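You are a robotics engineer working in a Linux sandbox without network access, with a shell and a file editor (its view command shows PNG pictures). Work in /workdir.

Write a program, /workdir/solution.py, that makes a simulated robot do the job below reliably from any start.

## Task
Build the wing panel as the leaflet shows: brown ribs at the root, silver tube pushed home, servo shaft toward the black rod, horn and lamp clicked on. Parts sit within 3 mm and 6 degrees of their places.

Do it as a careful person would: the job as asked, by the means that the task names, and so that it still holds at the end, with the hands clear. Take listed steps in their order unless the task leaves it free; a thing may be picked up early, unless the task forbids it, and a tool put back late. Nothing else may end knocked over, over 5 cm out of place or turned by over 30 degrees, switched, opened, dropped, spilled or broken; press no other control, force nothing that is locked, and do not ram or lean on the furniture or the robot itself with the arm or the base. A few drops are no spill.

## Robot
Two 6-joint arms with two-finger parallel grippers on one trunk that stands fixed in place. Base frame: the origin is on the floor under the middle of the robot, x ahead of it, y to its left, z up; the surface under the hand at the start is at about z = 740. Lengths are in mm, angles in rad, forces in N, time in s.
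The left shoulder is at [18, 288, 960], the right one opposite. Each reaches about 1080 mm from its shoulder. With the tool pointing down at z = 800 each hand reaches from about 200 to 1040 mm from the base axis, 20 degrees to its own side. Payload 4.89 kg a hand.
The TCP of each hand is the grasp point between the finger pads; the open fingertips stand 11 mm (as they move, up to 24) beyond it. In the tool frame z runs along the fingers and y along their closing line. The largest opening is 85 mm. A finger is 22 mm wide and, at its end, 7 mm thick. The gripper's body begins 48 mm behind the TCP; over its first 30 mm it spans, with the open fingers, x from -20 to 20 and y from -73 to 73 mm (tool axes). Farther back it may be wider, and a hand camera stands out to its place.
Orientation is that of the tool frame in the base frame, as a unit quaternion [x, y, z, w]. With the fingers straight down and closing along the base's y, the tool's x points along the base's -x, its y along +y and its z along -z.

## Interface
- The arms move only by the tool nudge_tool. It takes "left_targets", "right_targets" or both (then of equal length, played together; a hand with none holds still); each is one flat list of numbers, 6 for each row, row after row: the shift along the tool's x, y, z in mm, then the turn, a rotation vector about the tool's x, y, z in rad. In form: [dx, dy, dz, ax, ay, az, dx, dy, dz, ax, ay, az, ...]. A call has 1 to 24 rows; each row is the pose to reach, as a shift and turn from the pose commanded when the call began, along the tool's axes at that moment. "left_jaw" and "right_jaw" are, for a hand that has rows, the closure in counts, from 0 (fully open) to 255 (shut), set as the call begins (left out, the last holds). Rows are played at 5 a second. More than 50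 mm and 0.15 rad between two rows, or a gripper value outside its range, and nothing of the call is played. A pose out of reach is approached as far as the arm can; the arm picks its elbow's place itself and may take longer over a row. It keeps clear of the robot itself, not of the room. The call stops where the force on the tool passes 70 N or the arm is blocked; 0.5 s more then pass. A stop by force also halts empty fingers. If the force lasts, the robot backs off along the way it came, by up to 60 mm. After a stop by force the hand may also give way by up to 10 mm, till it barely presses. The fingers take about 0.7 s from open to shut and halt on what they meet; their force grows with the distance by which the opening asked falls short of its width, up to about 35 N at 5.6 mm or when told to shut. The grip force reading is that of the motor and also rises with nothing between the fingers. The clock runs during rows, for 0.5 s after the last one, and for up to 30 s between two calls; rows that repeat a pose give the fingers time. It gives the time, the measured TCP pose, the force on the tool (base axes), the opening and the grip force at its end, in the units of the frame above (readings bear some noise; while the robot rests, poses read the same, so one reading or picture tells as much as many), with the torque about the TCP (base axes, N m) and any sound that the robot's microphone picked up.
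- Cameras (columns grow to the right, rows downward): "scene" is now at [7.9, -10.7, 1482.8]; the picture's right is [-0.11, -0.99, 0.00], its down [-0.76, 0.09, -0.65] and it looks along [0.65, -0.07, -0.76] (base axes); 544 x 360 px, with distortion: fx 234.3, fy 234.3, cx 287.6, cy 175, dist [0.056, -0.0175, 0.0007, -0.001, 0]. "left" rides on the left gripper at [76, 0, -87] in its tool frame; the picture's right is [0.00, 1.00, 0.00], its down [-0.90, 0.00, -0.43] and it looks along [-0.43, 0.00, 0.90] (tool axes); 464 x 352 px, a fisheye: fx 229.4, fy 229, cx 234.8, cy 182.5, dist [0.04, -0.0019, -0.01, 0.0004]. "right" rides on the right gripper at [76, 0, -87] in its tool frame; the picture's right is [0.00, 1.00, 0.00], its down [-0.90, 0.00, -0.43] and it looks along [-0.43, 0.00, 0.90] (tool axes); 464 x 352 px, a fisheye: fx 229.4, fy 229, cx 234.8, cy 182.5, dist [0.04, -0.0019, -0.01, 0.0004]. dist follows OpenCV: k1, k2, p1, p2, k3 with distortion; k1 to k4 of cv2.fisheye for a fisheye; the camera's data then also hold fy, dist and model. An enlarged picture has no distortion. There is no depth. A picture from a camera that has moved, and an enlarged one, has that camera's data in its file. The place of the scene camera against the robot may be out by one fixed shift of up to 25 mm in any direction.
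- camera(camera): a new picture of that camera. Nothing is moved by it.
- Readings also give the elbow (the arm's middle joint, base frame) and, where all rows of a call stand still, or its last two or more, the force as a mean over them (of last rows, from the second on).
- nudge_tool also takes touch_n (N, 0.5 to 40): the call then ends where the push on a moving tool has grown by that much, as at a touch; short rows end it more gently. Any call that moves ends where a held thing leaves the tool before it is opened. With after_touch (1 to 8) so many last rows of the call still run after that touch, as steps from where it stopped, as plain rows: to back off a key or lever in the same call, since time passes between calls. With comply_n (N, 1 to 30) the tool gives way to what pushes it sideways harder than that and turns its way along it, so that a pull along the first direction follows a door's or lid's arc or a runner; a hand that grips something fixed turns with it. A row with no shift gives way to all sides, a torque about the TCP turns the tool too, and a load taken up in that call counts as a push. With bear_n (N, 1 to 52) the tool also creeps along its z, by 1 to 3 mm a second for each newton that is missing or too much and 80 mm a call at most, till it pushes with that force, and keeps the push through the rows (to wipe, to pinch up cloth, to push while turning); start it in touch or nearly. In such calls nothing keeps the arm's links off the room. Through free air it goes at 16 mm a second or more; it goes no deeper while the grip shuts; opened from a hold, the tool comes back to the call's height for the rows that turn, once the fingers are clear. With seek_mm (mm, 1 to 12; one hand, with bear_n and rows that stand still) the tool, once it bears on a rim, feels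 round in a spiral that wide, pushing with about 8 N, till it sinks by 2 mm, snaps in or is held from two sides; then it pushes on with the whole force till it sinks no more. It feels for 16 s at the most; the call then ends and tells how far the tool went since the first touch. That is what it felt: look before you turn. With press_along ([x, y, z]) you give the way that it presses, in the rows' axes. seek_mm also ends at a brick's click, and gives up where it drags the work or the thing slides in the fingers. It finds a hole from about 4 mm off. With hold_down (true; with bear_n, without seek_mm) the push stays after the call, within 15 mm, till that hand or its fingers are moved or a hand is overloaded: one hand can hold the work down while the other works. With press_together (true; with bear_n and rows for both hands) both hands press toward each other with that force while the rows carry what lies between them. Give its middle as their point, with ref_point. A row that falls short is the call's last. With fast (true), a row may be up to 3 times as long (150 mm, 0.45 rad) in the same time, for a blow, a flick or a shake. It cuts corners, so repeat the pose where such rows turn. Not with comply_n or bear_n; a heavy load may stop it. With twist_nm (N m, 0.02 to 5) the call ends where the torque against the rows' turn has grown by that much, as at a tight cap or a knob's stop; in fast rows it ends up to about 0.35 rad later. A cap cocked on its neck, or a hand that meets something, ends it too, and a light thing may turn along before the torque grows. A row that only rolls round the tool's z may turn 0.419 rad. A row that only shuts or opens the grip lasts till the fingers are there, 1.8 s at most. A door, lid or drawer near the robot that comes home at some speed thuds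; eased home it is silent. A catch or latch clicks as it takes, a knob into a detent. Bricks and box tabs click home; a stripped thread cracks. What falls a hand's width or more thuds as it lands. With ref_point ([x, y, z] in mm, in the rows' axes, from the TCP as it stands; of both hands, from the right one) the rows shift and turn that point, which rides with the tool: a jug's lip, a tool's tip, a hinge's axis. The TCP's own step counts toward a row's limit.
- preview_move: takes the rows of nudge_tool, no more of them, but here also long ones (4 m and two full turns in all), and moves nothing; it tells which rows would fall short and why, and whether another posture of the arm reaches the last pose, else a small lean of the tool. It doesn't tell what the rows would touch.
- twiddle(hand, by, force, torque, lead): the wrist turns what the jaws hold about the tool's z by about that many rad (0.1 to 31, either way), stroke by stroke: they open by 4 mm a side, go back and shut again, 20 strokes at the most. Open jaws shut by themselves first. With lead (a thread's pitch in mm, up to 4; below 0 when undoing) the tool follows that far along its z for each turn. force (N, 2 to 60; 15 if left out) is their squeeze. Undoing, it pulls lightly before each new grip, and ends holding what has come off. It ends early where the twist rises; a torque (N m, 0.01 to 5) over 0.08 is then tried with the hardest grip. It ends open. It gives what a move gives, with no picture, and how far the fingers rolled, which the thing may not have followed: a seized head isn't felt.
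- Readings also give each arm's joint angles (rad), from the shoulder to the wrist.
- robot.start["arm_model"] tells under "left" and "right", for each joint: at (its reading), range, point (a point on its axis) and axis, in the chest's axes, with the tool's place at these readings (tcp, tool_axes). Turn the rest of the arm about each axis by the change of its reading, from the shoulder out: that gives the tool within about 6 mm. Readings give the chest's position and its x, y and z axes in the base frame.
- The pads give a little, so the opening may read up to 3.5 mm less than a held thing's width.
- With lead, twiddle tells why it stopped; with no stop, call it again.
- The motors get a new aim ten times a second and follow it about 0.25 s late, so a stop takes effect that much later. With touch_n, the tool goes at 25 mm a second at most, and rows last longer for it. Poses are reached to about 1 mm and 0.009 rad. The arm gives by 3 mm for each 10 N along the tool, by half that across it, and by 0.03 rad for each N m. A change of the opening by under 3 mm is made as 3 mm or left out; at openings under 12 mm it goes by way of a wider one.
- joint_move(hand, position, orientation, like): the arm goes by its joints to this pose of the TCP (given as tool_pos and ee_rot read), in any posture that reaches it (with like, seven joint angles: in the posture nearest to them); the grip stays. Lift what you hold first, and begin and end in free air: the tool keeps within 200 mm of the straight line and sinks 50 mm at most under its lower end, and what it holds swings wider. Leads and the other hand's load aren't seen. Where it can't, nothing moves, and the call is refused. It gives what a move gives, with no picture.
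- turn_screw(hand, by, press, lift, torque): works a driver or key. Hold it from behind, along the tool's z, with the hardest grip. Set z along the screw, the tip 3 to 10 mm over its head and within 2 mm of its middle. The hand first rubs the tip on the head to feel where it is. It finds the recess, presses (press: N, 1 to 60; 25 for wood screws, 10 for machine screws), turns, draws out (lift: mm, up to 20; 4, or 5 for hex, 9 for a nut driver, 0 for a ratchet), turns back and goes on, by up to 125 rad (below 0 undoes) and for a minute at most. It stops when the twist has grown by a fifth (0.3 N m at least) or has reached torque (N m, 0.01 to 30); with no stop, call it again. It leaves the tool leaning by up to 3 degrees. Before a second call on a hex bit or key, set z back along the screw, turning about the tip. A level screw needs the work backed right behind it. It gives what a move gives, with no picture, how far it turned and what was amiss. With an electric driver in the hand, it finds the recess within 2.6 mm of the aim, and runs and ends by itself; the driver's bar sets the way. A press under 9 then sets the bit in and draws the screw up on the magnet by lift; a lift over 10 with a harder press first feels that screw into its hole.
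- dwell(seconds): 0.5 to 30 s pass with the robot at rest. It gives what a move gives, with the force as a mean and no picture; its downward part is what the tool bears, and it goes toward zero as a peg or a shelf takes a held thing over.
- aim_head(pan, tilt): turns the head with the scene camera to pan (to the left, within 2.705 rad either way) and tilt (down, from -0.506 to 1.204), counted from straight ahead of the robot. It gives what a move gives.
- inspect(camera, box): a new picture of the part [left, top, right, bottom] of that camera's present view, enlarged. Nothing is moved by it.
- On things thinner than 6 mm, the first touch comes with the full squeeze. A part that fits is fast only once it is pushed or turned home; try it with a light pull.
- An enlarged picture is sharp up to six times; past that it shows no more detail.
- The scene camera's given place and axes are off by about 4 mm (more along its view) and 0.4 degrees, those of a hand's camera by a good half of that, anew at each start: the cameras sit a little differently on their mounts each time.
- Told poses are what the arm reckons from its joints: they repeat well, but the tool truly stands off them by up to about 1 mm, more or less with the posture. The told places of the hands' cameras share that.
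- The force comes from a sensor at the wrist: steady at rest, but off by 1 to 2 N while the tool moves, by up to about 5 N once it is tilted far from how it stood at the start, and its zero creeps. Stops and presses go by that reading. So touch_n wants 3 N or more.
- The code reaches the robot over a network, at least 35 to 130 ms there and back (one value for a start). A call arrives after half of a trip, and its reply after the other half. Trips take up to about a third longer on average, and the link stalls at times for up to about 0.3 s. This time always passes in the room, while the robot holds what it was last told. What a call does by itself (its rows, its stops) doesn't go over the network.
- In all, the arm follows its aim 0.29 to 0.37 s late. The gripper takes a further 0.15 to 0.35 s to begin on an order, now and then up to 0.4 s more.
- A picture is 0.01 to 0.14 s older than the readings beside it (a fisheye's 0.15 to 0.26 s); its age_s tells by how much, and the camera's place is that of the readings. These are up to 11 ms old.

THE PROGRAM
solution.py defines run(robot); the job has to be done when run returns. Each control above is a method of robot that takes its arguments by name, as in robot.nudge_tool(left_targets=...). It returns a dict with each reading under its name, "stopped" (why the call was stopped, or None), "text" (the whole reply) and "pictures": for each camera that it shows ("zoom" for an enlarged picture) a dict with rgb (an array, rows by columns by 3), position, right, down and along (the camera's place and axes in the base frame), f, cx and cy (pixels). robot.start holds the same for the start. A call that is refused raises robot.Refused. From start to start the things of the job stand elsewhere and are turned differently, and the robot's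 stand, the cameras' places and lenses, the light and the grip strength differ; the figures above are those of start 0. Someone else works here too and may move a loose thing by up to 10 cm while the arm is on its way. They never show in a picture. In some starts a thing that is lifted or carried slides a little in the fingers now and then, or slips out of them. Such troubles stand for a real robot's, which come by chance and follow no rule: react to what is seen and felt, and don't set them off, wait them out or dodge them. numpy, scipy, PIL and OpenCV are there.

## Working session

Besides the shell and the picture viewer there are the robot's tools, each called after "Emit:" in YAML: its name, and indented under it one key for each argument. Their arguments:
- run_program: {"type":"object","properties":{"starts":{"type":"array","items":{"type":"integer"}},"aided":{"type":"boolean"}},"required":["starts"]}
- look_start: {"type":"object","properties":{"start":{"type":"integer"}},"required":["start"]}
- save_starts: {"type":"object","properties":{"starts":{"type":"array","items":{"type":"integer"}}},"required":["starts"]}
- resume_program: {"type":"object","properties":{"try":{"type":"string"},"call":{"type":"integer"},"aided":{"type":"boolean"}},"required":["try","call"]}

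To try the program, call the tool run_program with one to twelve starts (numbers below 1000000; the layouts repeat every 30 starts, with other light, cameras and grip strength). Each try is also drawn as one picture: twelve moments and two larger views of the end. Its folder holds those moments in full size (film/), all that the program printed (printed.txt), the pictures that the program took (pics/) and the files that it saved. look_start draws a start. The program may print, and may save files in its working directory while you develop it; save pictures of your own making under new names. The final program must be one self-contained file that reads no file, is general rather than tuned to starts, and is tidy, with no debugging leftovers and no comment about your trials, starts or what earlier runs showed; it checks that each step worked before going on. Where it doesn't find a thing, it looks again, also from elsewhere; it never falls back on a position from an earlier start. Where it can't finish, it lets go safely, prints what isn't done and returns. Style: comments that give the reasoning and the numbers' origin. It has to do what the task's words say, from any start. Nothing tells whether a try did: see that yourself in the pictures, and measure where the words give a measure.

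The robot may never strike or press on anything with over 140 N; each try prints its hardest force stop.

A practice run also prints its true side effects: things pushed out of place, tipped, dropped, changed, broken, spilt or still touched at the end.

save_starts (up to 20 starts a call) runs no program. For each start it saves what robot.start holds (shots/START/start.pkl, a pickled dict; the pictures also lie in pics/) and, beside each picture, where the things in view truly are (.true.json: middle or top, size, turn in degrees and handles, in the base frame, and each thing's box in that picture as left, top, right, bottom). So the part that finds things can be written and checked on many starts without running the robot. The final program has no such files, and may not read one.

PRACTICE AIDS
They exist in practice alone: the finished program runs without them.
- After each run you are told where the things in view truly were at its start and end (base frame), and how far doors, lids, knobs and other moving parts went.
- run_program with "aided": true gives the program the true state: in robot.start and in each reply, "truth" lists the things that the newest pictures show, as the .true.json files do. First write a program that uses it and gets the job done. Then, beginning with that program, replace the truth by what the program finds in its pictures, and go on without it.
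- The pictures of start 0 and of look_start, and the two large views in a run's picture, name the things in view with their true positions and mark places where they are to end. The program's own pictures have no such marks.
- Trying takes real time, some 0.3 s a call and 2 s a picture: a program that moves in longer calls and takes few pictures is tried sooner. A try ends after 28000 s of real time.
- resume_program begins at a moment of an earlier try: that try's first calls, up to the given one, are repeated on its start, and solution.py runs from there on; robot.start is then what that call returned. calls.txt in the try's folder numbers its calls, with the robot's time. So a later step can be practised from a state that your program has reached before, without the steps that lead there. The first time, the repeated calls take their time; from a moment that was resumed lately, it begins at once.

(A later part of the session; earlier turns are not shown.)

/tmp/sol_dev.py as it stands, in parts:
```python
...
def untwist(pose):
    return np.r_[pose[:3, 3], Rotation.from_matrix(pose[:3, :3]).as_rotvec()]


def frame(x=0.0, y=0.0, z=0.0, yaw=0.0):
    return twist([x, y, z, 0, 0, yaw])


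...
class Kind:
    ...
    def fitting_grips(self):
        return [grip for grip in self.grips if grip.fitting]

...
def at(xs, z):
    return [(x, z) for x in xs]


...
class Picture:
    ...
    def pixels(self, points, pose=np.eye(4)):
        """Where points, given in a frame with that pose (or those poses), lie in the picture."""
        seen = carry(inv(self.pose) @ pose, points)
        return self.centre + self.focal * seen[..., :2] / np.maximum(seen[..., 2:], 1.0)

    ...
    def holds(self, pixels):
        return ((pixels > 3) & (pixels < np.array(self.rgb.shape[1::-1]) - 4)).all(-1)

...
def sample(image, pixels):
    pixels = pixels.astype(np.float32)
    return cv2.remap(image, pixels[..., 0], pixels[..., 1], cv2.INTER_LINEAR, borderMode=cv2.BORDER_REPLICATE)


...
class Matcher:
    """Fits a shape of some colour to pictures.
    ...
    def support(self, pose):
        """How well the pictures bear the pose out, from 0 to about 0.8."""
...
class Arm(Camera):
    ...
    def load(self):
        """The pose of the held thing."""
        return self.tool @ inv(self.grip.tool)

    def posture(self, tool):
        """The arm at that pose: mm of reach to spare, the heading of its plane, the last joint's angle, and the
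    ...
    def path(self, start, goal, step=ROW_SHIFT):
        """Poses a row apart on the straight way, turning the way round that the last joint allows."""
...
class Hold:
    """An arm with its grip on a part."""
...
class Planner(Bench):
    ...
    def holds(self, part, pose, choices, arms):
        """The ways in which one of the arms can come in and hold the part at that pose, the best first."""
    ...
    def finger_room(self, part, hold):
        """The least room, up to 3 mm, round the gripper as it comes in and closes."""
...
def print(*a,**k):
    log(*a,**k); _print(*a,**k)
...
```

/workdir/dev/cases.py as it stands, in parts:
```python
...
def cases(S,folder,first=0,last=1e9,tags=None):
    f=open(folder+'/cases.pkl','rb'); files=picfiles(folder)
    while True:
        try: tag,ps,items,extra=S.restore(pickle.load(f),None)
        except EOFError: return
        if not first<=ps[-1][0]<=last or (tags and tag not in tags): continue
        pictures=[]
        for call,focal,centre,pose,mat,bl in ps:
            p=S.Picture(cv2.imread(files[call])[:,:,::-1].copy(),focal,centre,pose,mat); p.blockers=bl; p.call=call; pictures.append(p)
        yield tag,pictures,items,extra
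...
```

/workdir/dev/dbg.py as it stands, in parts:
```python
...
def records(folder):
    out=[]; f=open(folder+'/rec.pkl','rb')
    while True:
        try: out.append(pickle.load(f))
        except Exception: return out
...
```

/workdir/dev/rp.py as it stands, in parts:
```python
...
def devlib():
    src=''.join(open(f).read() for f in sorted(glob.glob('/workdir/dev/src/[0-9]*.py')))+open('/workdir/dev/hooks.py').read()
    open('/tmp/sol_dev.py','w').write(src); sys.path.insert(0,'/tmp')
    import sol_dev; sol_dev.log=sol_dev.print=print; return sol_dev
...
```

View /tmp/m.png

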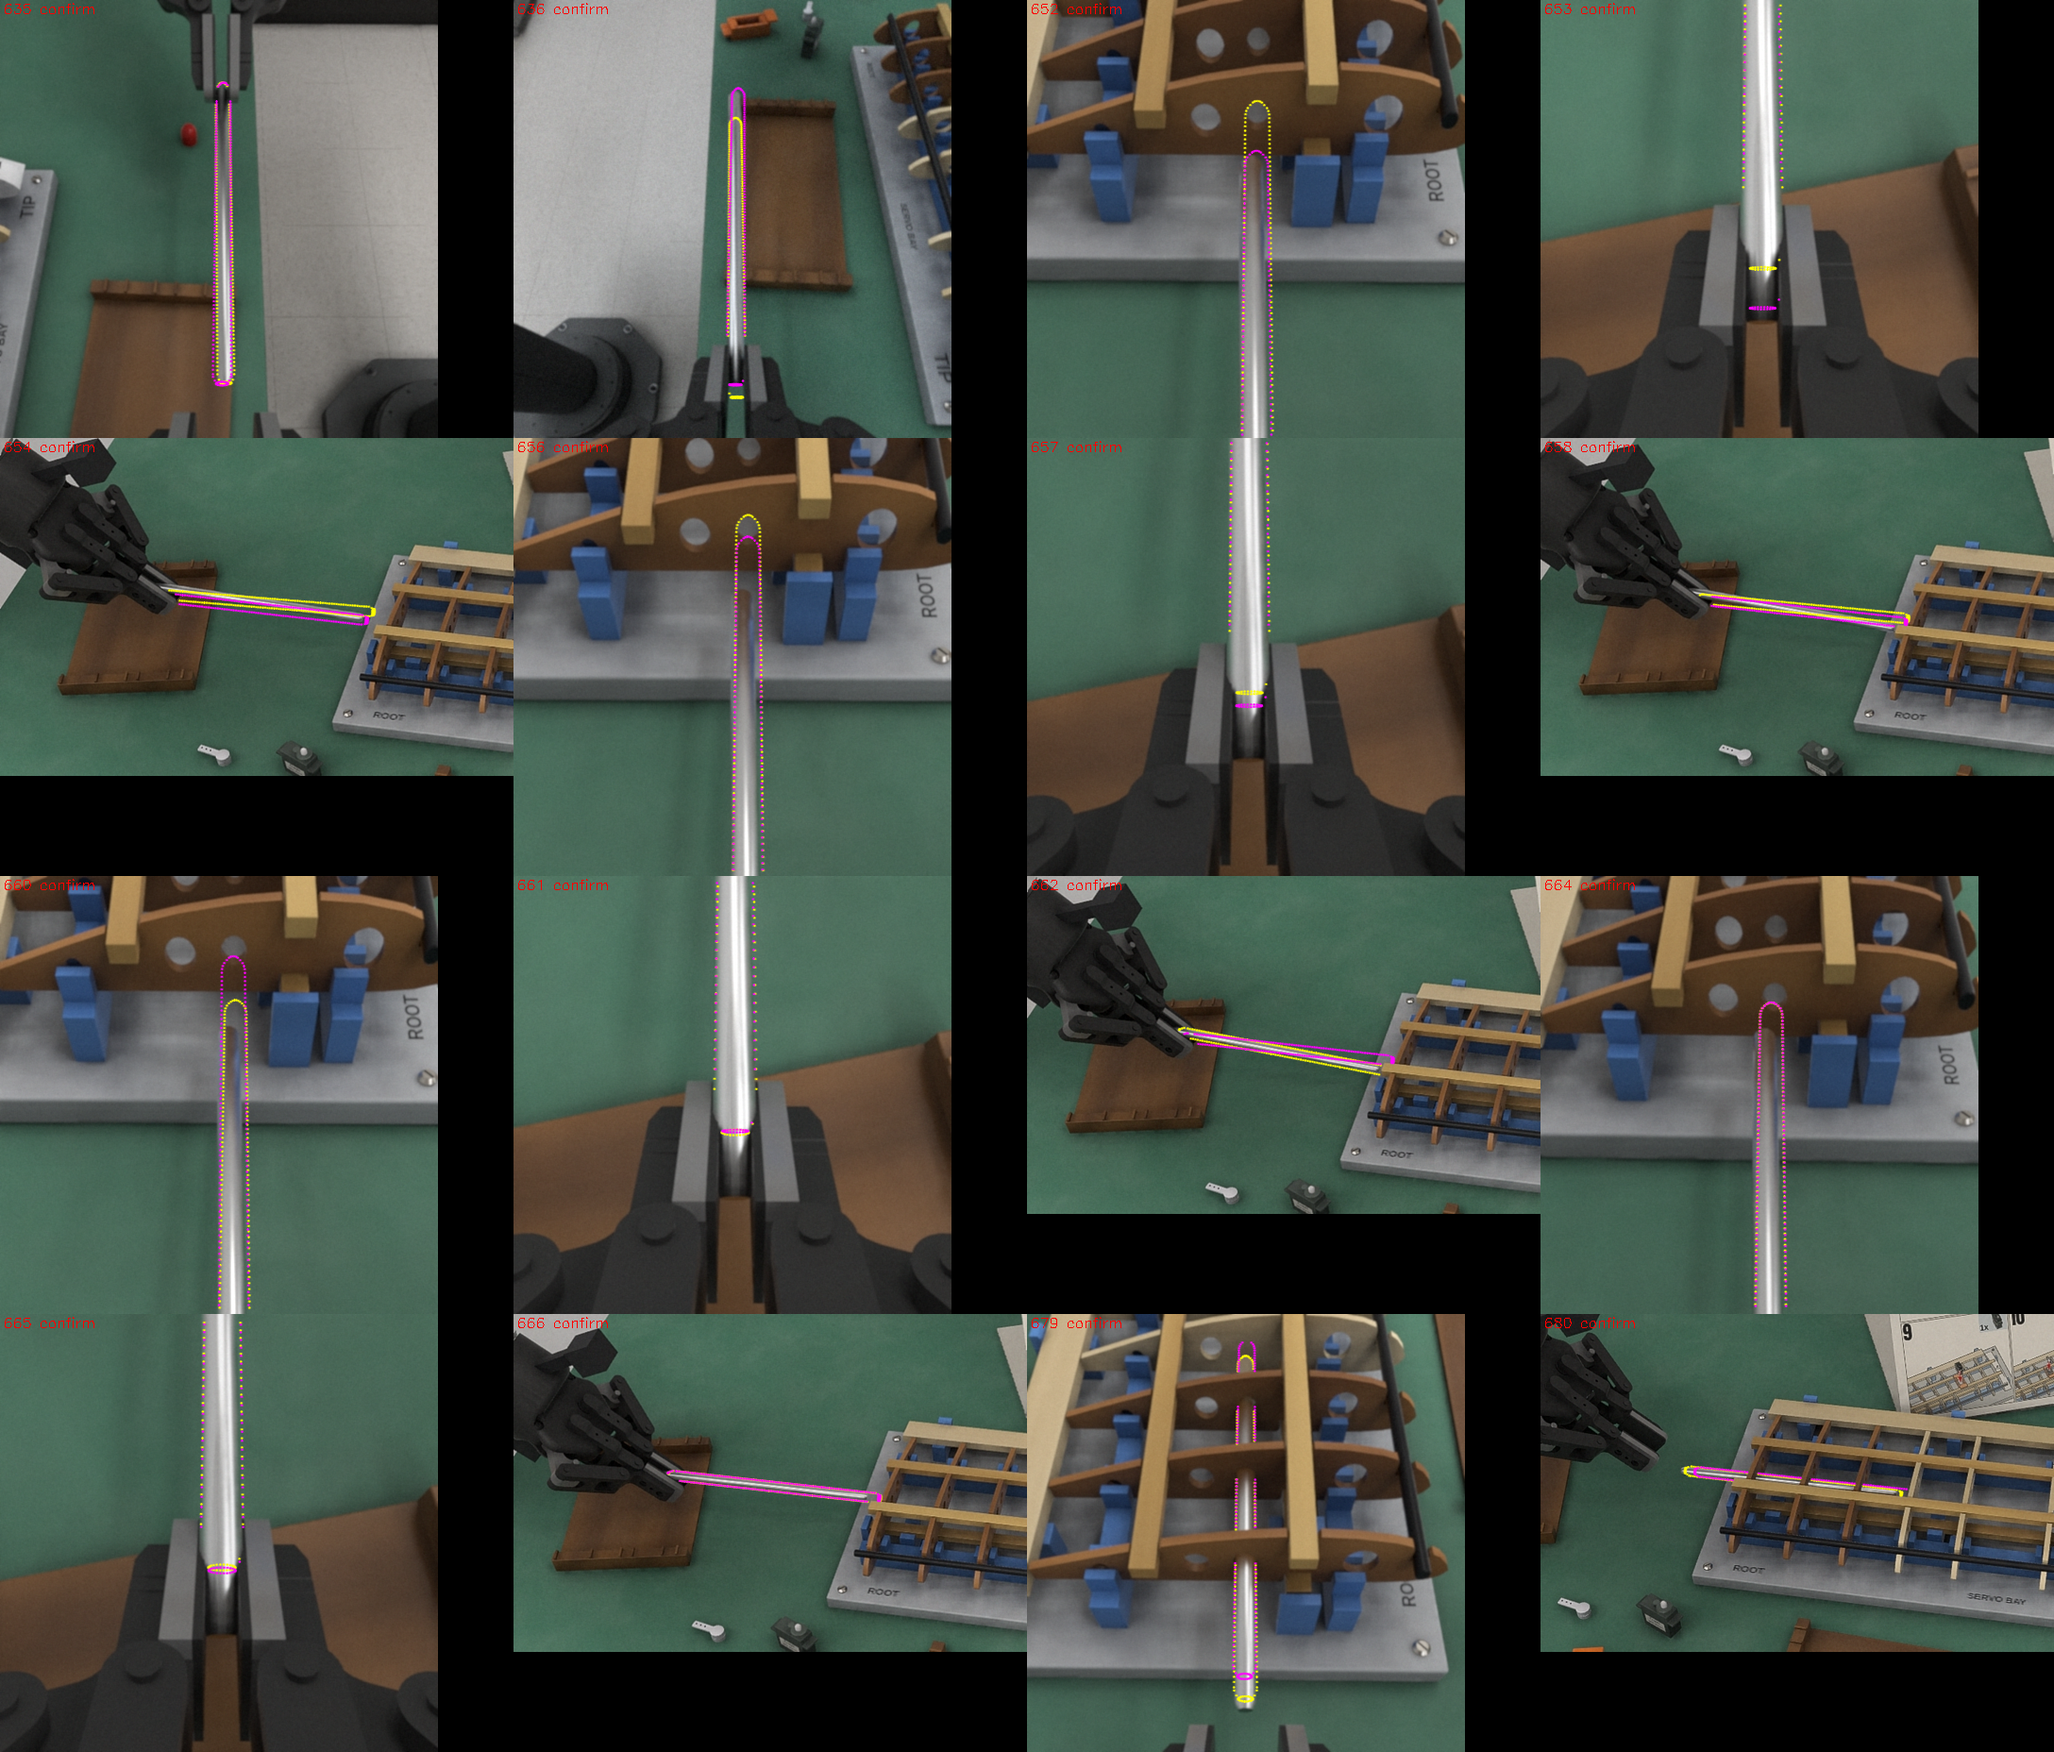

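```bash
cd /workdir; sed -i 's/p.blockers=bl; p.call=call;/p.blockers=bl; p.call=call; p.mat=mat;/' dev/cases.py; python - <<'E'
import sys; sys.path.insert(0,'dev')
from cases import *
S=devlib()
for f in ('runs/021_start8','runs/021_start1'):
  for tag,pictures,items,extra in cases(S,f,0,1000,['sight']):
    sh,T,bl=items[0]
    if sh is not S.ROD: continue
    for p in pictures:
        pts=np.c_[np.linspace(-170,170,35),np.zeros(35),np.full(35,3)]; at=p.pixels(pts,T); ok=p.holds(at)
        t=S.sample(np.dstack(p.tones).astype(np.float32),at[None])[0][ok]
        print(p.call,np.percentile(t,[20,50,80],axis=0).T.round(2),p.mat, round(S.Matcher([p],sh,'black',bl).support(T),2))
    break
b=load(S,'runs/021_start8',555); R=records('runs/021_start8')
part=next(t for t in b.things if t.kind is S.SILVER_TUBE); tray=next(t for t in b.things if t.shape is S.LONG_TRAY)
part.pose=part.pose@S.frame(-2,-.3); print(S.untwist(S.inv(tray.pose)@part.pose))
for like in part.kind.likenesses:
    for g in part.kind.fitting_grips[2:4]:
        h=S.Hold(b.left,g,part.pose@like); print(np.round(b.left.posture(h.tool),2), round(b.finger_room(part,h),1),end=' | ')
    print()
E
```

```text
369 [[-0.02  0.02  0.04]
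 [-0.01  0.01  0.02]
 [-0.95 -0.83 -0.56]] [ 90. 134. 112.] 0.27
373 [[-0.03 -0.02  0.  ]
 [-0.    0.01  0.02]
 [-0.89 -0.8  -0.72]] [ 71. 104.  87.] 0.4
366 [[-0.01  0.02  0.04]
 [ 0.01  0.01  0.02]
 [-0.99 -0.87 -0.7 ]] [100. 148. 125.] 0.31
370 [[-0.03 -0.01 -0.01]
 [ 0.01  0.01  0.02]
 [-0.87 -0.82 -0.72]] [ 86. 126. 106.] 0.54
[  4.58 -35.4   13.99  -0.     0.     0.01]
[-17.35   0.25  -0.03 270.74] 3.0 | [-19.11   0.25  -0.03 272.35] 3.0 | 
[522.1    0.32   3.06 127.34] -0.4 | [524.23   0.32   3.06 128.95] 1.4 | 
[-15.8    0.31  -0.29 265.03] 2.2 | [-17.53   0.31  -0.29 266.56] 3.0 | 
[500.83   0.17   2.95 117.77] -3.1 | [502.71   0.17   2.95 119.32] -1.0 | 
[-25.79   0.19   0.23 264.37] 2.2 | [-27.6    0.19   0.23 265.91] 3.0 | 
[531.87   0.48  -3.12 121.58] -3.1 | [534.17   0.48  -3.12 123.17] -0.8 | 
```

```bash
cd /workdir; ls; ls dev dev/src* ; wc -l dev/src/*.py; ls runs | tail -5
```

```text
dev
pics
runs
shots
solution.py
start0
dev:
build.sh
cases.py
changes.py
dbg.py
ed.py
hooks.py
m_jig.py
m_parts.py
m_parts2.py
m_parts3.py
mont.py
parfit.py
rp.py
src
src_v2
v1.py
xlib.py

dev/src:
10_geometry.py
20_models.py
30_vision.py
40_robot.py
50_job.py
55_plan.py
60_build.py

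dev/src_v2:
10_geometry.py
20_models.py
30_vision.py
40_robot.py
50_job.py
60_build.py
   196 dev/src/10_geometry.py
   263 dev/src/20_models.py
   450 dev/src/30_vision.py
   271 dev/src/40_robot.py
   253 dev/src/50_job.py
   194 dev/src/55_plan.py
   408 dev/src/60_build.py
  2035 total
020_start4
020_start5
020_start8
021_start1
021_start8
```

```bash
cd /workdir; cat dev/src/10_geometry.py dev/src/20_models.py
```

```text
"""Builds the wing panel on its jig, in the order of the leaflet.

Every thing is a small model made of convex solids, whose edges are fitted to the cameras' pictures.
Places are given in the jig's frame: the origin is on the table, under the crossing of the root rib and
the main spar; x runs to the trailing edge, y from tip to root, z up. Lengths are in mm, angles in rad.
"""
import heapq
import math
from collections import namedtuple
from dataclasses import dataclass, replace
from functools import cached_property, lru_cache
from itertools import islice, product

import cv2
import numpy as np
from numpy.linalg import inv, norm
from scipy import ndimage
from scipy.optimize import least_squares
from scipy.spatial import ConvexHull
from scipy.spatial.transform import Rotation

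# ---------------------------------------------------------------------------------------------- geometry

UP = np.array([0.0, 0.0, 1.0])


def twist(v):
    """The pose (or poses) given by a shift and a rotation vector, six numbers each."""
    v = np.asarray(v, float)
    pose = np.zeros(v.shape[:-1] + (4, 4))
    pose[..., :3, :3] = Rotation.from_rotvec(v[..., 3:]).as_matrix()
    pose[..., :3, 3] = v[..., :3]
    pose[..., 3, 3] = 1
    return pose


def untwist(pose):
    return np.r_[pose[:3, 3], Rotation.from_matrix(pose[:3, :3]).as_rotvec()]


def frame(x=0.0, y=0.0, z=0.0, yaw=0.0):
    return twist([x, y, z, 0, 0, yaw])


def turn(x=0.0, y=0.0, z=0.0):
    return twist([0, 0, 0, x, y, z])


def shifted(pose, way):
    return frame(*way) @ pose


def raised(pose, height):
    return frame(z=height) @ pose


def pivoted(pose, pivot, rotation):
    """The pose after a turn, given as a rotation vector, about a fixed point."""
    return twist([*pivot, *rotation]) @ frame(*-pivot) @ pose


def arc(start, end):
    """The rotation vector that takes one direction to another by the shortest way."""
    axis = np.cross(start, end) + (1e-9, 0, 0)
    return unit(axis) * math.atan2(norm(axis), start @ end)


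def slant(pose):
    """How far the pose's z is from upright."""
    return math.acos(np.clip(pose[2, 2], -1, 1))


def carry(pose, points):
    return np.asarray(points, float) @ np.swapaxes(pose[..., :3, :3], -1, -2) + (
        pose[:3, 3] if pose.ndim == 2 else pose[:, None, :3, 3])


def unit(v):
    return v / (norm(v, axis=-1, keepdims=True) + 1e-15)


def wrap(angle):
    return (angle + math.pi) % math.tau - math.pi


def box(xs, ys, zs):
    return np.array([(x, y, z) for x in xs for y in ys for z in zs], float)


def prism_x(outline, xs):
    return np.array([(x, y, z) for x in xs for y, z in outline], float)


def prism_y(outline, ys):
    return np.array([(x, y, z) for y in ys for x, z in outline], float)


def lathe(rings, x=0.0, y=0.0, sides=24):
    """A solid of revolution about an upright axis; rings are (radius, height)."""
    a = np.arange(sides) * math.tau / sides
    return np.vstack([np.c_[x + r * np.cos(a), y + r * np.sin(a), np.full(sides, z)] for r, z in rings])


class Shape:
    """A union of convex solids, each given by its corners, with sample points along its outer edges.

    A white spot is a point that shows white whatever the colour of the rest."""

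    def __init__(self, solids, spacing=2.0, white_spot=None):
        self.solids, self.white_spot = solids, white_spot
        self.corners = np.vstack(solids)
        self.planes = []
        rows = []
        for corners in solids:
            hull = ConvexHull(corners)
            normals = hull.equations[:, :3]
            self.planes.append(np.unique(hull.equations.round(5), axis=0))
            for a, others in enumerate(hull.neighbors):
                for k, b in enumerate(others):
                    if b > a and normals[a] @ normals[b] < 0.9999:
                        p, q = corners[np.delete(hull.simplices[a], k)]
                        length = norm(q - p)
                        count = max(1, int(length / spacing))
                        # Short edges weigh more per mm: they alone fix a long part lengthwise.
                        weight = length / count / math.sqrt(max(length, 6.0))
                        rows += [np.r_[p + t * (q - p), (q - p) / length, normals[a], normals[b], weight]
                                 for t in (np.arange(count) + 0.5) / count]
        rows = np.array(rows)
        points, a, b = rows[:, :3], rows[:, 6:9], rows[:, 9:12]
        # An edge is a mere seam where one of its faces runs on into another solid.
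        seam = (self.distance(points + 0.1 * a - 0.03 * b) < 0) | (self.distance(points + 0.1 * b - 0.03 * a) < 0)
        self.points, self.along, self.face_a, self.face_b = np.hsplit(rows[~seam, :12], 4)
        self.weight = rows[~seam, 12]
        self.low, self.high = self.corners.min(0), self.corners.max(0)
        self.middle = (self.low + self.high) / 2
        self.radius = norm(self.corners - self.middle, axis=1).max()

    @cached_property
    def skin(self):
        """Points strewn evenly over the surface, and their normals, each as long as the area that it stands for."""
        hulls = [ConvexHull(corners) for corners in self.solids]
        triangles = np.vstack([hull.points[hull.simplices] for hull in hulls])
        areas = norm(np.cross(*(triangles[:, k] - triangles[:, 0] for k in (1, 2))), axis=1) / 2
        count = 360
        drawn = np.searchsorted(np.cumsum(areas), (np.arange(count) + 0.5) / count * areas.sum())
        points = np.einsum('nk,nkd->nd', np.random.default_rng(0).dirichlet((1, 1, 1), count), triangles[drawn])
        normals = np.vstack([hull.equations[:, :3] for hull in hulls])[drawn]
        outer = self.distance(points + 0.05 * normals) > 0
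        return points[outer], normals[outer] * areas.sum() / count

    @cached_property
    def balance(self):
        """The centre of weight, and the facets that the shape can lie on."""
        volumes = [ConvexHull(corners).volume for corners in self.solids]
        centre = np.average([(corners.min(0) + corners.max(0)) / 2 for corners in self.solids], 0, volumes)
        return centre, ConvexHull(self.corners).equations

    def settle(self, pose):
        """The pose in which the shape comes to rest on the table: it tips onto the facet under its weight."""
        centre, facets = self.balance
        for _ in range(12):
            depths = -(facets @ (*centre, 1)) / np.maximum(facets[:, :3] @ -pose[2, :3], 1e-6)
            pose = pivoted(pose, carry(pose, centre), arc(pose[:3, :3] @ facets[depths.argmin(), :3], -UP))
        return raised(pose, -self.bottom(pose))

    def bottom(self, pose):
        return carry(pose, self.corners)[:, 2].min()

    def top(self, pose):
        return carry(pose, self.corners)[:, 2].max()

    def distance(self, points):
        """A lower bound on each point's distance from the shape; below zero inside it."""
        return np.min([(points @ p[:, :3].T + p[:, 3]).max(1) for p in self.planes], axis=0)

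    def gap(self, other, pose, enough):
        """The room between this shape and another one that has that pose in its frame, up to enough."""
        room = enough
        if norm(carry(pose, other.middle) - self.middle) < self.radius + other.radius + enough:
            for shape, points in ((self, carry(pose, other.points)), (other, carry(inv(pose), self.points))):
                points = points[((points > shape.low - room) & (points < shape.high + room)).all(1)]
                if len(points):
                    room = min(room, shape.distance(points).min())
        return room

    def hides(self, points, eye, margin):
        """Which points the shape, grown by the margin, hides from the eye."""
        hidden = np.zeros(len(points), bool)
        for p in self.planes:
            near = points @ p[:, :3].T + p[:, 3] - margin
            far = p[:, :3] @ eye + p[:, 3] - margin
            cut = near / np.where(near == far, 1e-9, near - far)
            enter = np.where(near > 0, np.where(far > 0, 2, cut), 0).max(1)
            leave = np.where((near <= 0) & (far > 0), cut, 1).min(1)
            hidden |= enter < leave
        return hidden


# ------------------------------------------------------------------------------------------------ models
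# All sizes were measured on close pictures of the kit; the places come from the leaflet's view from above.
# A part's frame has x along its length, y across it (the way the fingers close) and z up.

TABLE = 740.0                                   # height of the table in the base frame
SLOTS = (0, -45, -90, -135, -180, -250, -290)   # y of the rib slots, from the root
TIP_SLOT = -337
SADDLES = (-22, -158, -310)                     # y of the spar saddles and of the trailing edge's rests
BED = 30.0                                      # height of the combs, saddles and rests


def jig_solids():
    def post(middle, inner, outer, foot, top):
        side = math.copysign(1, inner)
        return [(middle + inner, foot), (middle + outer, foot), (middle + outer, top),
                (middle + inner + 1.4 * side, top), (middle + inner, top - 2.6)]

    solids = [box((-66, 144), (-372, 35), (0, 11.1)), prism_x(post(0, 12, 18, 11.1, 37.3), (-8, 8))]
    for xs in ((-26, -14), (74, 86)):
        solids.append(box(xs, (-354.3, 16), (11.1, BED)))
        for side in (1, -1):
            solids += [prism_x(post(y, 2.3 * side, 8.4 * side, BED, 39.4), xs) for y in SLOTS]
            solids.append(prism_x(post(TIP_SLOT, 11.35 * side, 17.3 * side, BED, 39.4), xs))
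    for y in SADDLES:
        ys = (y - 6, y + 6)
        solids += [box((-12, 12), ys, (11.1, BED)), box((108, 142), ys, (11.1, BED)),
                   prism_y(post(0, 135.3, 142, BED, 36.3), ys)]
        solids += [prism_y(post(0, 5.25 * side, 12 * side, BED, 36), ys) for side in (1, -1)]
    return solids


# The aerofoil of ribs and tip as (distance from the nose, height), and its notches as (from, to, floor).
FOIL_TOP = ((0, 9.2), (1.8, 13), (5, 16.6), (9.4, 19.4), (18.5, 22.9), (25, 25), (40, 27.3), (53.5, 28),
            (66.5, 28), (80, 27), (95, 25), (113.4, 21.3), (126.5, 18.7), (170, 6.4))
FOIL_BOTTOM = ((0, 9.2), (1.8, 5.7), (6, 3.2), (14, 1.2), (25, 0.3), (40, 0), (170, 0))
NOTCHES = ((10.7, 17.3, 15.2), (54.7, 65.3, 22), (114.7, 125.3, 14.3))
CHAMFER = 1.2


def foil_slice(start, end, floor=None, roof=None):
    """The outline of the aerofoil between two distances from the nose, with x from mid-chord."""
    stops = sorted({start, end, *(c for c, _ in FOIL_TOP + FOIL_BOTTOM if start < c < end)})
    lower = [(c - 85, np.interp(c, *zip(*FOIL_BOTTOM)) if roof is None else roof) for c in stops]
    if floor is not None:
        return lower + [(start - 85, floor), (end - 85, floor)]
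    inner = (start + CHAMFER * (start > 0), end - CHAMFER * (end < 170))
    tops = [*inner, *(c for c in stops if inner[0] < c < inner[1])]
    return (lower + [(c - 85, np.interp(c, *zip(*FOIL_TOP))) for c in tops]
            + [(c - 85, np.interp(c, *zip(*FOIL_TOP)) - 2) for c in (start, end) if 0 < c < 170])


def foil_solids(ys):
    bounds = [0, *(c for notch in NOTCHES for c in notch[:2]), 170]
    outlines = [foil_slice(start, end) for start, end in zip(bounds[::2], bounds[1::2])]
    # The main spar's notch has a twin from below, for the lower spar.
    outlines += [foil_slice(*notch, roof=6.2 if notch is NOTCHES[1] else None) for notch in NOTCHES]
    return [prism_y(outline, ys) for outline in outlines]


def tip_solids():
    whole = np.array(foil_slice(0, 170))
    outer = np.vstack([prism_y(whole, (-3.2,)), prism_y(whole * (1, 0.86), (-11,))])
    return foil_solids((-3.2, 11)) + [outer, lathe(((7.3, 22), (7.3, 28.1)), -0.8, 2),
                                      lathe(((1.9, 28.1), (1.9, 32.5), (1.1, 34.2)), -0.8, 2, 12)]


def mount_solids():
    def wall(inner, outer, side):
        """In section, with the chamfer that leads the servo in."""
        return np.array([(inner, 0), (outer, 0), (outer, 12.4), (inner + 1.7, 12.4), (inner, 10.3)]) * (side, 1)

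    solids = [box((-33, -21.1), (-11.6, 11.6), (12.4, 14.7)), box((24.4, 33), (-11.6, 11.6), (4.7, 7.1))]
    for side in (1, -1):
        solids += [box((19.4 * side, 24.4 * side), (-11.6, 11.6), (0, 12.4)),
                   prism_x(wall(7.2, 11.6, side), (-19.4, 19.4)), prism_y(wall(14.4, 19.4, side), (-7.2, 7.2))]
    return solids


SHAFT = -7.15   # x of the shaft on the servo
JIG = Shape(jig_solids(), 3.0)
COMBS = Shape(JIG.solids[1:], 3.0)   # the jig's blue parts
SPAR = Shape([box((-175, 175), (-5, 5), (0, 6))])
RIB = Shape(foil_solids((-2, 2)), 1.3)
TIP = Shape(tip_solids())
STRIP = Shape([prism_x(((-12.5, 0), (12.5, 0), (12.5, 2), (-12.5, 6.3)), (-168, 168))])
ROD = Shape([lathe(((3, -175), (3, 175)))[:, (2, 0, 1)] + (0, 0, 3)], 3.0)
TUBE = Shape([lathe(((2.5, -92.5), (4, -89.2), (4, 89.2), (2.5, 92.5)))[:, (2, 0, 1)] + (0, 0, 4)])
MOUNT = Shape(mount_solids(), 1.5)
SERVO = Shape([box((-14, 14), (-6.65, 6.65), (0, 25.6)), box((-19.4, 19.4), (-6.65, 6.65), (18.6, 20.3)),
               lathe(((6.44, 25.6), (6.44, 29.6)), SHAFT), lathe(((2.6, 25.6), (2.6, 28.9)), 1.3, 0, 16),
               lathe(((2.44, 29.6), (2.44, 33.2), (1.7, 34.4)), SHAFT, 0, 16)], 1.0, (SHAFT, 0, 33))
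HORN = Shape([lathe(((5.5, 0), (5.5, 9))), box((4, 22), (-3, 3), (6.9, 8.9))], 1.0)
LAMP = Shape([lathe(((6.5, 0), (6.5, 10), (5.3, 12.5), (3.2, 15), (1, 16)))], 1.0)

# What the parts come in, and the leaflet, which leans back by 30 degrees from its foot at x = 0.
RACK_BASE = box((-57, 66), (-105, 105), (0, 5))
RACK_SLOTS = [frame(0, y, 5) for y in range(90, -91, -30)]
RACK = Shape([RACK_BASE] + [carry(slot, box((x - 6, x + 6), (2.8 * side, 6.7 * side), (0, 6)))
                            for slot, x, side in product(RACK_SLOTS, (-45, 55), (1, -1))], 3.0)
FULL_RACK = Shape([RACK_BASE] + [carry(slot, solid) for slot in RACK_SLOTS for solid in RIB.solids], 3.0)
SPAR_TRAY = Shape([box((-104, 104), (-50, 50), (0, 4))]
                  + [box((x - 4, x + 4), (-50, 50), (4, 18)) for x in (-100, 100)], 4.0)
LONG_TRAY = Shape([box((-74, 74), (-52, 60), (0, 4))]
                  + [box((x - 5, x + 5), (-52, 60), (4, 18)) for x in (-69, 69)], 4.0)
TRAY_HEIGHT = 14.0
LEAFLET = Shape([prism_y(((0, 2), (150, 262), (200, 0), (3, 0)), (-212, 212))], 6.0)
LEAFLET_FOOT = Shape([box((0, 50), (-212, 212), (0, 2))], 6.0)


# ------------------------------------------------------------------------------------------------- grips

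DOWN = np.diag([-1.0, 1.0, -1.0, 1.0])      # the tool with its fingers down, closing along y, its camera toward -x
PAD = 11.0                                  # half the width of a finger
ACROSS, LENGTHWISE, EDGEWISE = np.eye(4), frame(yaw=math.pi / 2), turn(x=math.pi / 2)   # closing along y, x, z


def fingertip(width):
    """How far the fingers reach beyond the TCP at that opening; they swing on 57 mm links."""
    return math.sqrt(57 ** 2 - (width / 2 - 6.3) ** 2) - 32.8


@lru_cache(None)
def gripper(width, whole=True):
    """The gripper at that opening, in the tool's frame: body, pads, links and knuckles; whole, with camera and wrist."""
    half, tip = width / 2, fingertip(width)
    solids = [box((-38, 38), (-42, 42), (-150, -70))]
    solids += [box((38, 98), (-24, 24), (-125, -72)), lathe(((60, -150), (60, -300)), sides=8)] * whole
    for side in (1, -1):
        link = ((half + 7.5, tip - 6), (half + 16.5, tip - 16), (half + 20, tip - 40), (half + 7.5, tip - 40))
        knuckle = ((half + 2, tip - 38), (half + 24, tip - 38), (max(half + 31, 58), -62), (max(half + 31, 58), -78),
                   (8, -78))
        solids += [box((-PAD, PAD), (half * side, (half + 7.5) * side), (tip - 38, tip)),
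                   prism_x(np.array(link) * (side, 1), (-8, 8)), prism_x(np.array(knuckle) * (side, 1), (-20, 20))]
    return Shape(solids, 4.0)


@dataclass(frozen=True, eq=False)
class Grip:
    tool: np.ndarray        # the tool's pose in the part's frame
    contact: np.ndarray     # the place between the pads, in the tool's frame; the part can pivot about its y
    width: float
    cost: float             # about 1 for each thing that makes the grip less sure
    fitting: bool           # whether the part can go into the wing with it


def grips(shape, closing, places, leans, depths, fitting=False, offsets=(0,), camera_sides=(0, math.pi)):
    """Grips on the places (x, z) of a shape, the first place being the best.

    The tool leans about the closing line, and the place lies so deep between the pads and so far off their middle."""
    found = []
    for (rank, (x, z)), lean, side, depth, offset in product(enumerate(places), leans, camera_sides, depths, offsets):
        contact = frame(x, 0, z) @ closing
        tips = contact @ turn(y=lean) @ frame(yaw=side) @ DOWN @ frame(offset, 0, depth)
        points = carry(inv(tips), np.vstack([shape.points, shape.skin[0]]))
        between = points[(abs(points[:, 0]) < PAD) & (points[:, 2] < 0) & (points[:, 2] > -38), 1]
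        width = np.ptp(between)
        tool = tips @ frame(0, between.min() + width / 2, -fingertip(width))
        cost = 0.3 * rank + 3 * (1 / depth - 1 / depths[0]) + abs(offset) / 6
        found.append(Grip(tool, inv(tool) @ contact, width, cost, fitting))
    return found


@dataclass(frozen=True, eq=False)
class Kind:
    """What there is to know about one sort of part."""
    name: str
    shape: Shape
    colour: str
    shelf: float                        # the height at which it is laid out
    grips: list
    likenesses: tuple = (np.eye(4),)    # turns after which it is the same part
    axis: tuple = None                  # a point and the direction of the line that it is round about

    @property
    def fitting_grips(self):
        return [grip for grip in self.grips if grip.fitting]

    @cached_property
    def rests(self):
        """The part on the table, upright and on either side."""
        sides = [self.shape.settle(turn(x=angle)) for angle in (math.pi / 2, -math.pi / 2)]
        return [np.eye(4), *(shifted(side, carry(side, self.shape.middle) * (-1, -1, 0)) for side in sides)]

    def plain(self, pose):
        """Of the poses that look the same, the most upright; a round part is turned till its y is level."""
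        if self.axis:
            point, direction = carry(pose, self.axis[0]), pose[:3, :3] @ self.axis[1]
            level = np.cross(UP, direction)
            if norm(level) > 0.1:
                pose = pivoted(pose, point, direction * math.atan2(np.cross(pose[:3, 1], level) @ direction,
                                                                   pose[:3, 1] @ level))
        return min((pose @ likeness for likeness in self.likenesses), key=lambda pose: round(slant(pose), 3))


def at(xs, z):
    return [(x, z) for x in xs]


def rolled(angle, z):
    return frame(z=z) @ turn(x=angle) @ frame(z=-z)


# With its fitting grips a part is taken as it is laid out. The others set it right after a fall: a long part is
# handed to the other hand, and a small one turns by a quarter as the tool swings from one side to the other.
STEEP = (0, -0.2, 0.2, -0.4, 0.4)
EITHER_FACE = (0, -0.35, 0.35, math.pi, math.pi - 0.35, math.pi + 0.35)
ALL_ROUND = np.arange(24) * math.tau / 24
CORNERS = (0, -5, 5, -8.5, 8.5)     # close to the table, a leaning tool gets at a small part only with a corner
END_FOR_END = (np.eye(4), frame(yaw=math.pi))
GAPS = (6.5, 51.5, -51)             # where the fingers on a long part pass between ribs, saddles and rests
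ANYWHERE = (0, 30, -30, 60, -60, 90, -90, 120, -120, 150, -150)


def foil_grips(shape, z, depths):
    """By the faces, or by top and bottom, preferably where those run nearly parallel."""
    return (grips(shape, ACROSS, at((0, -10, 10, 25, -30, 40, -48), z), STEEP, (9, 5), True)
            + grips(shape, ACROSS, at((-25, 0, 25, -50, 50), 10), (-0.7, 0.7, *EITHER_FACE[3:]), (7, 1))
            + grips(shape, EDGEWISE, at((-25, -10, -42, 12, 42, -58, 58), 10), EITHER_FACE, depths))


def small_grips(shape, z, lengthwise_place):
    """From all round, with either closing line that lets the part turn upright."""
    return (grips(shape, ACROSS, [(0, z)], ALL_ROUND, (5, 2.7), offsets=CORNERS)
            + grips(shape, LENGTHWISE, [lengthwise_place], ALL_ROUND, (5, 2.7), offsets=CORNERS))


SPRUCE_SPAR = Kind('spar', SPAR, 'spruce', TRAY_HEIGHT,
                   grips(SPAR, ACROSS, at(GAPS, 3), STEEP, (4.5, 2.5, 1.2), True)
                   + grips(SPAR, ACROSS, at(ANYWHERE, 3), (0, -0.6, 0.6), (4.5, 2))
                   + grips(SPAR, EDGEWISE, at(ANYWHERE, 3), (0,), (6, 3.5)),
                   tuple(end @ rolled(angle, 3) for angle in (0, math.pi) for end in END_FOR_END))
BROWN_RIB = Kind('brown rib', RIB, 'brown', 5.0, foil_grips(RIB, 19, (7, 3, 1.2)))
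BALSA_RIB = replace(BROWN_RIB, name='balsa rib', colour='balsa')
WING_TIP = Kind('wing tip', TIP, 'white', 0.0, foil_grips(TIP, 17, (8, 3)))
EDGE_STRIP = Kind('trailing edge', STRIP, 'balsa', TRAY_HEIGHT,
                  grips(STRIP, ACROSS, at((-44.5, 46, -20, 20), 2), STEEP, (4, 1.4), True)
                  + grips(STRIP, ACROSS, at(ANYWHERE, 2), (0, -0.6, 0.6, math.pi), (4, 1.4))
                  + grips(STRIP, EDGEWISE, at(ANYWHERE, 2), (0, math.pi), (8,)))
CARBON_ROD = Kind('black rod', ROD, 'black', TRAY_HEIGHT,
                  grips(ROD, ACROSS, at(GAPS, 3), STEEP, (4, 2.2), True)
                  + grips(ROD, ACROSS, at(ANYWHERE, 3), (0, -0.6, 0.6), (4, 2.2)),
                  END_FOR_END, ((0, 0, 3), (1, 0, 0)))
# The tube is taken by the end that stays outside the wing, with the tool leaning back so far that the hand's camera
# sees the other end and the hole that it has to enter.
SILVER_TUBE = Kind('silver tube', TUBE, 'silver', TRAY_HEIGHT,
                   grips(TUBE, ACROSS, at((82, 85), 4), (0.8,), (5, 2.7), True, camera_sides=(0,))
                   + grips(TUBE, ACROSS, at(ANYWHERE[:5], 4), (0, -0.6, 0.6), (5, 2.7)),
                   tuple(end @ rolled(angle, 4) for angle in (0, -0.3, 0.3) for end in END_FOR_END),
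                   ((0, 0, 4), (1, 0, 0)))
SERVO_MOUNT = Kind('servo mount', MOUNT, 'orange', 0.0,
                   grips(MOUNT, ACROSS, at((0, -8, 8), 9), STEEP, (6,), True) + small_grips(MOUNT, 7, (0, 10)))
# The servo is taken above the mount's rim.
AILERON_SERVO = Kind('servo', SERVO, 'grey', 0.0,
                     grips(SERVO, ACROSS, at((-3, -7, 3), 25), STEEP, (3.5,), True) + small_grips(SERVO, 19.5, (0, 19.5)))
SERVO_HORN = Kind('horn', HORN, 'white', 0.0,
                  grips(HORN, ACROSS, at((0,), 4.5), STEEP, (2.7,), True, (0, -4, 4, -7, 7))
                  + small_grips(HORN, 4.5, (0, 7.9)))
RED_LAMP = Kind('lamp', LAMP, 'red', 0.0,
                grips(LAMP, ACROSS, at((0,), 5), STEEP, (3,), True, (0, -5, 5))
                + grips(LAMP, ACROSS, at((0,), 6), ALL_ROUND, (2.7, 1.5), offsets=CORNERS),
                tuple(frame(yaw=angle) for angle in ALL_ROUND[::2]), ((0, 0, 0), (0, 0, 1)))
```

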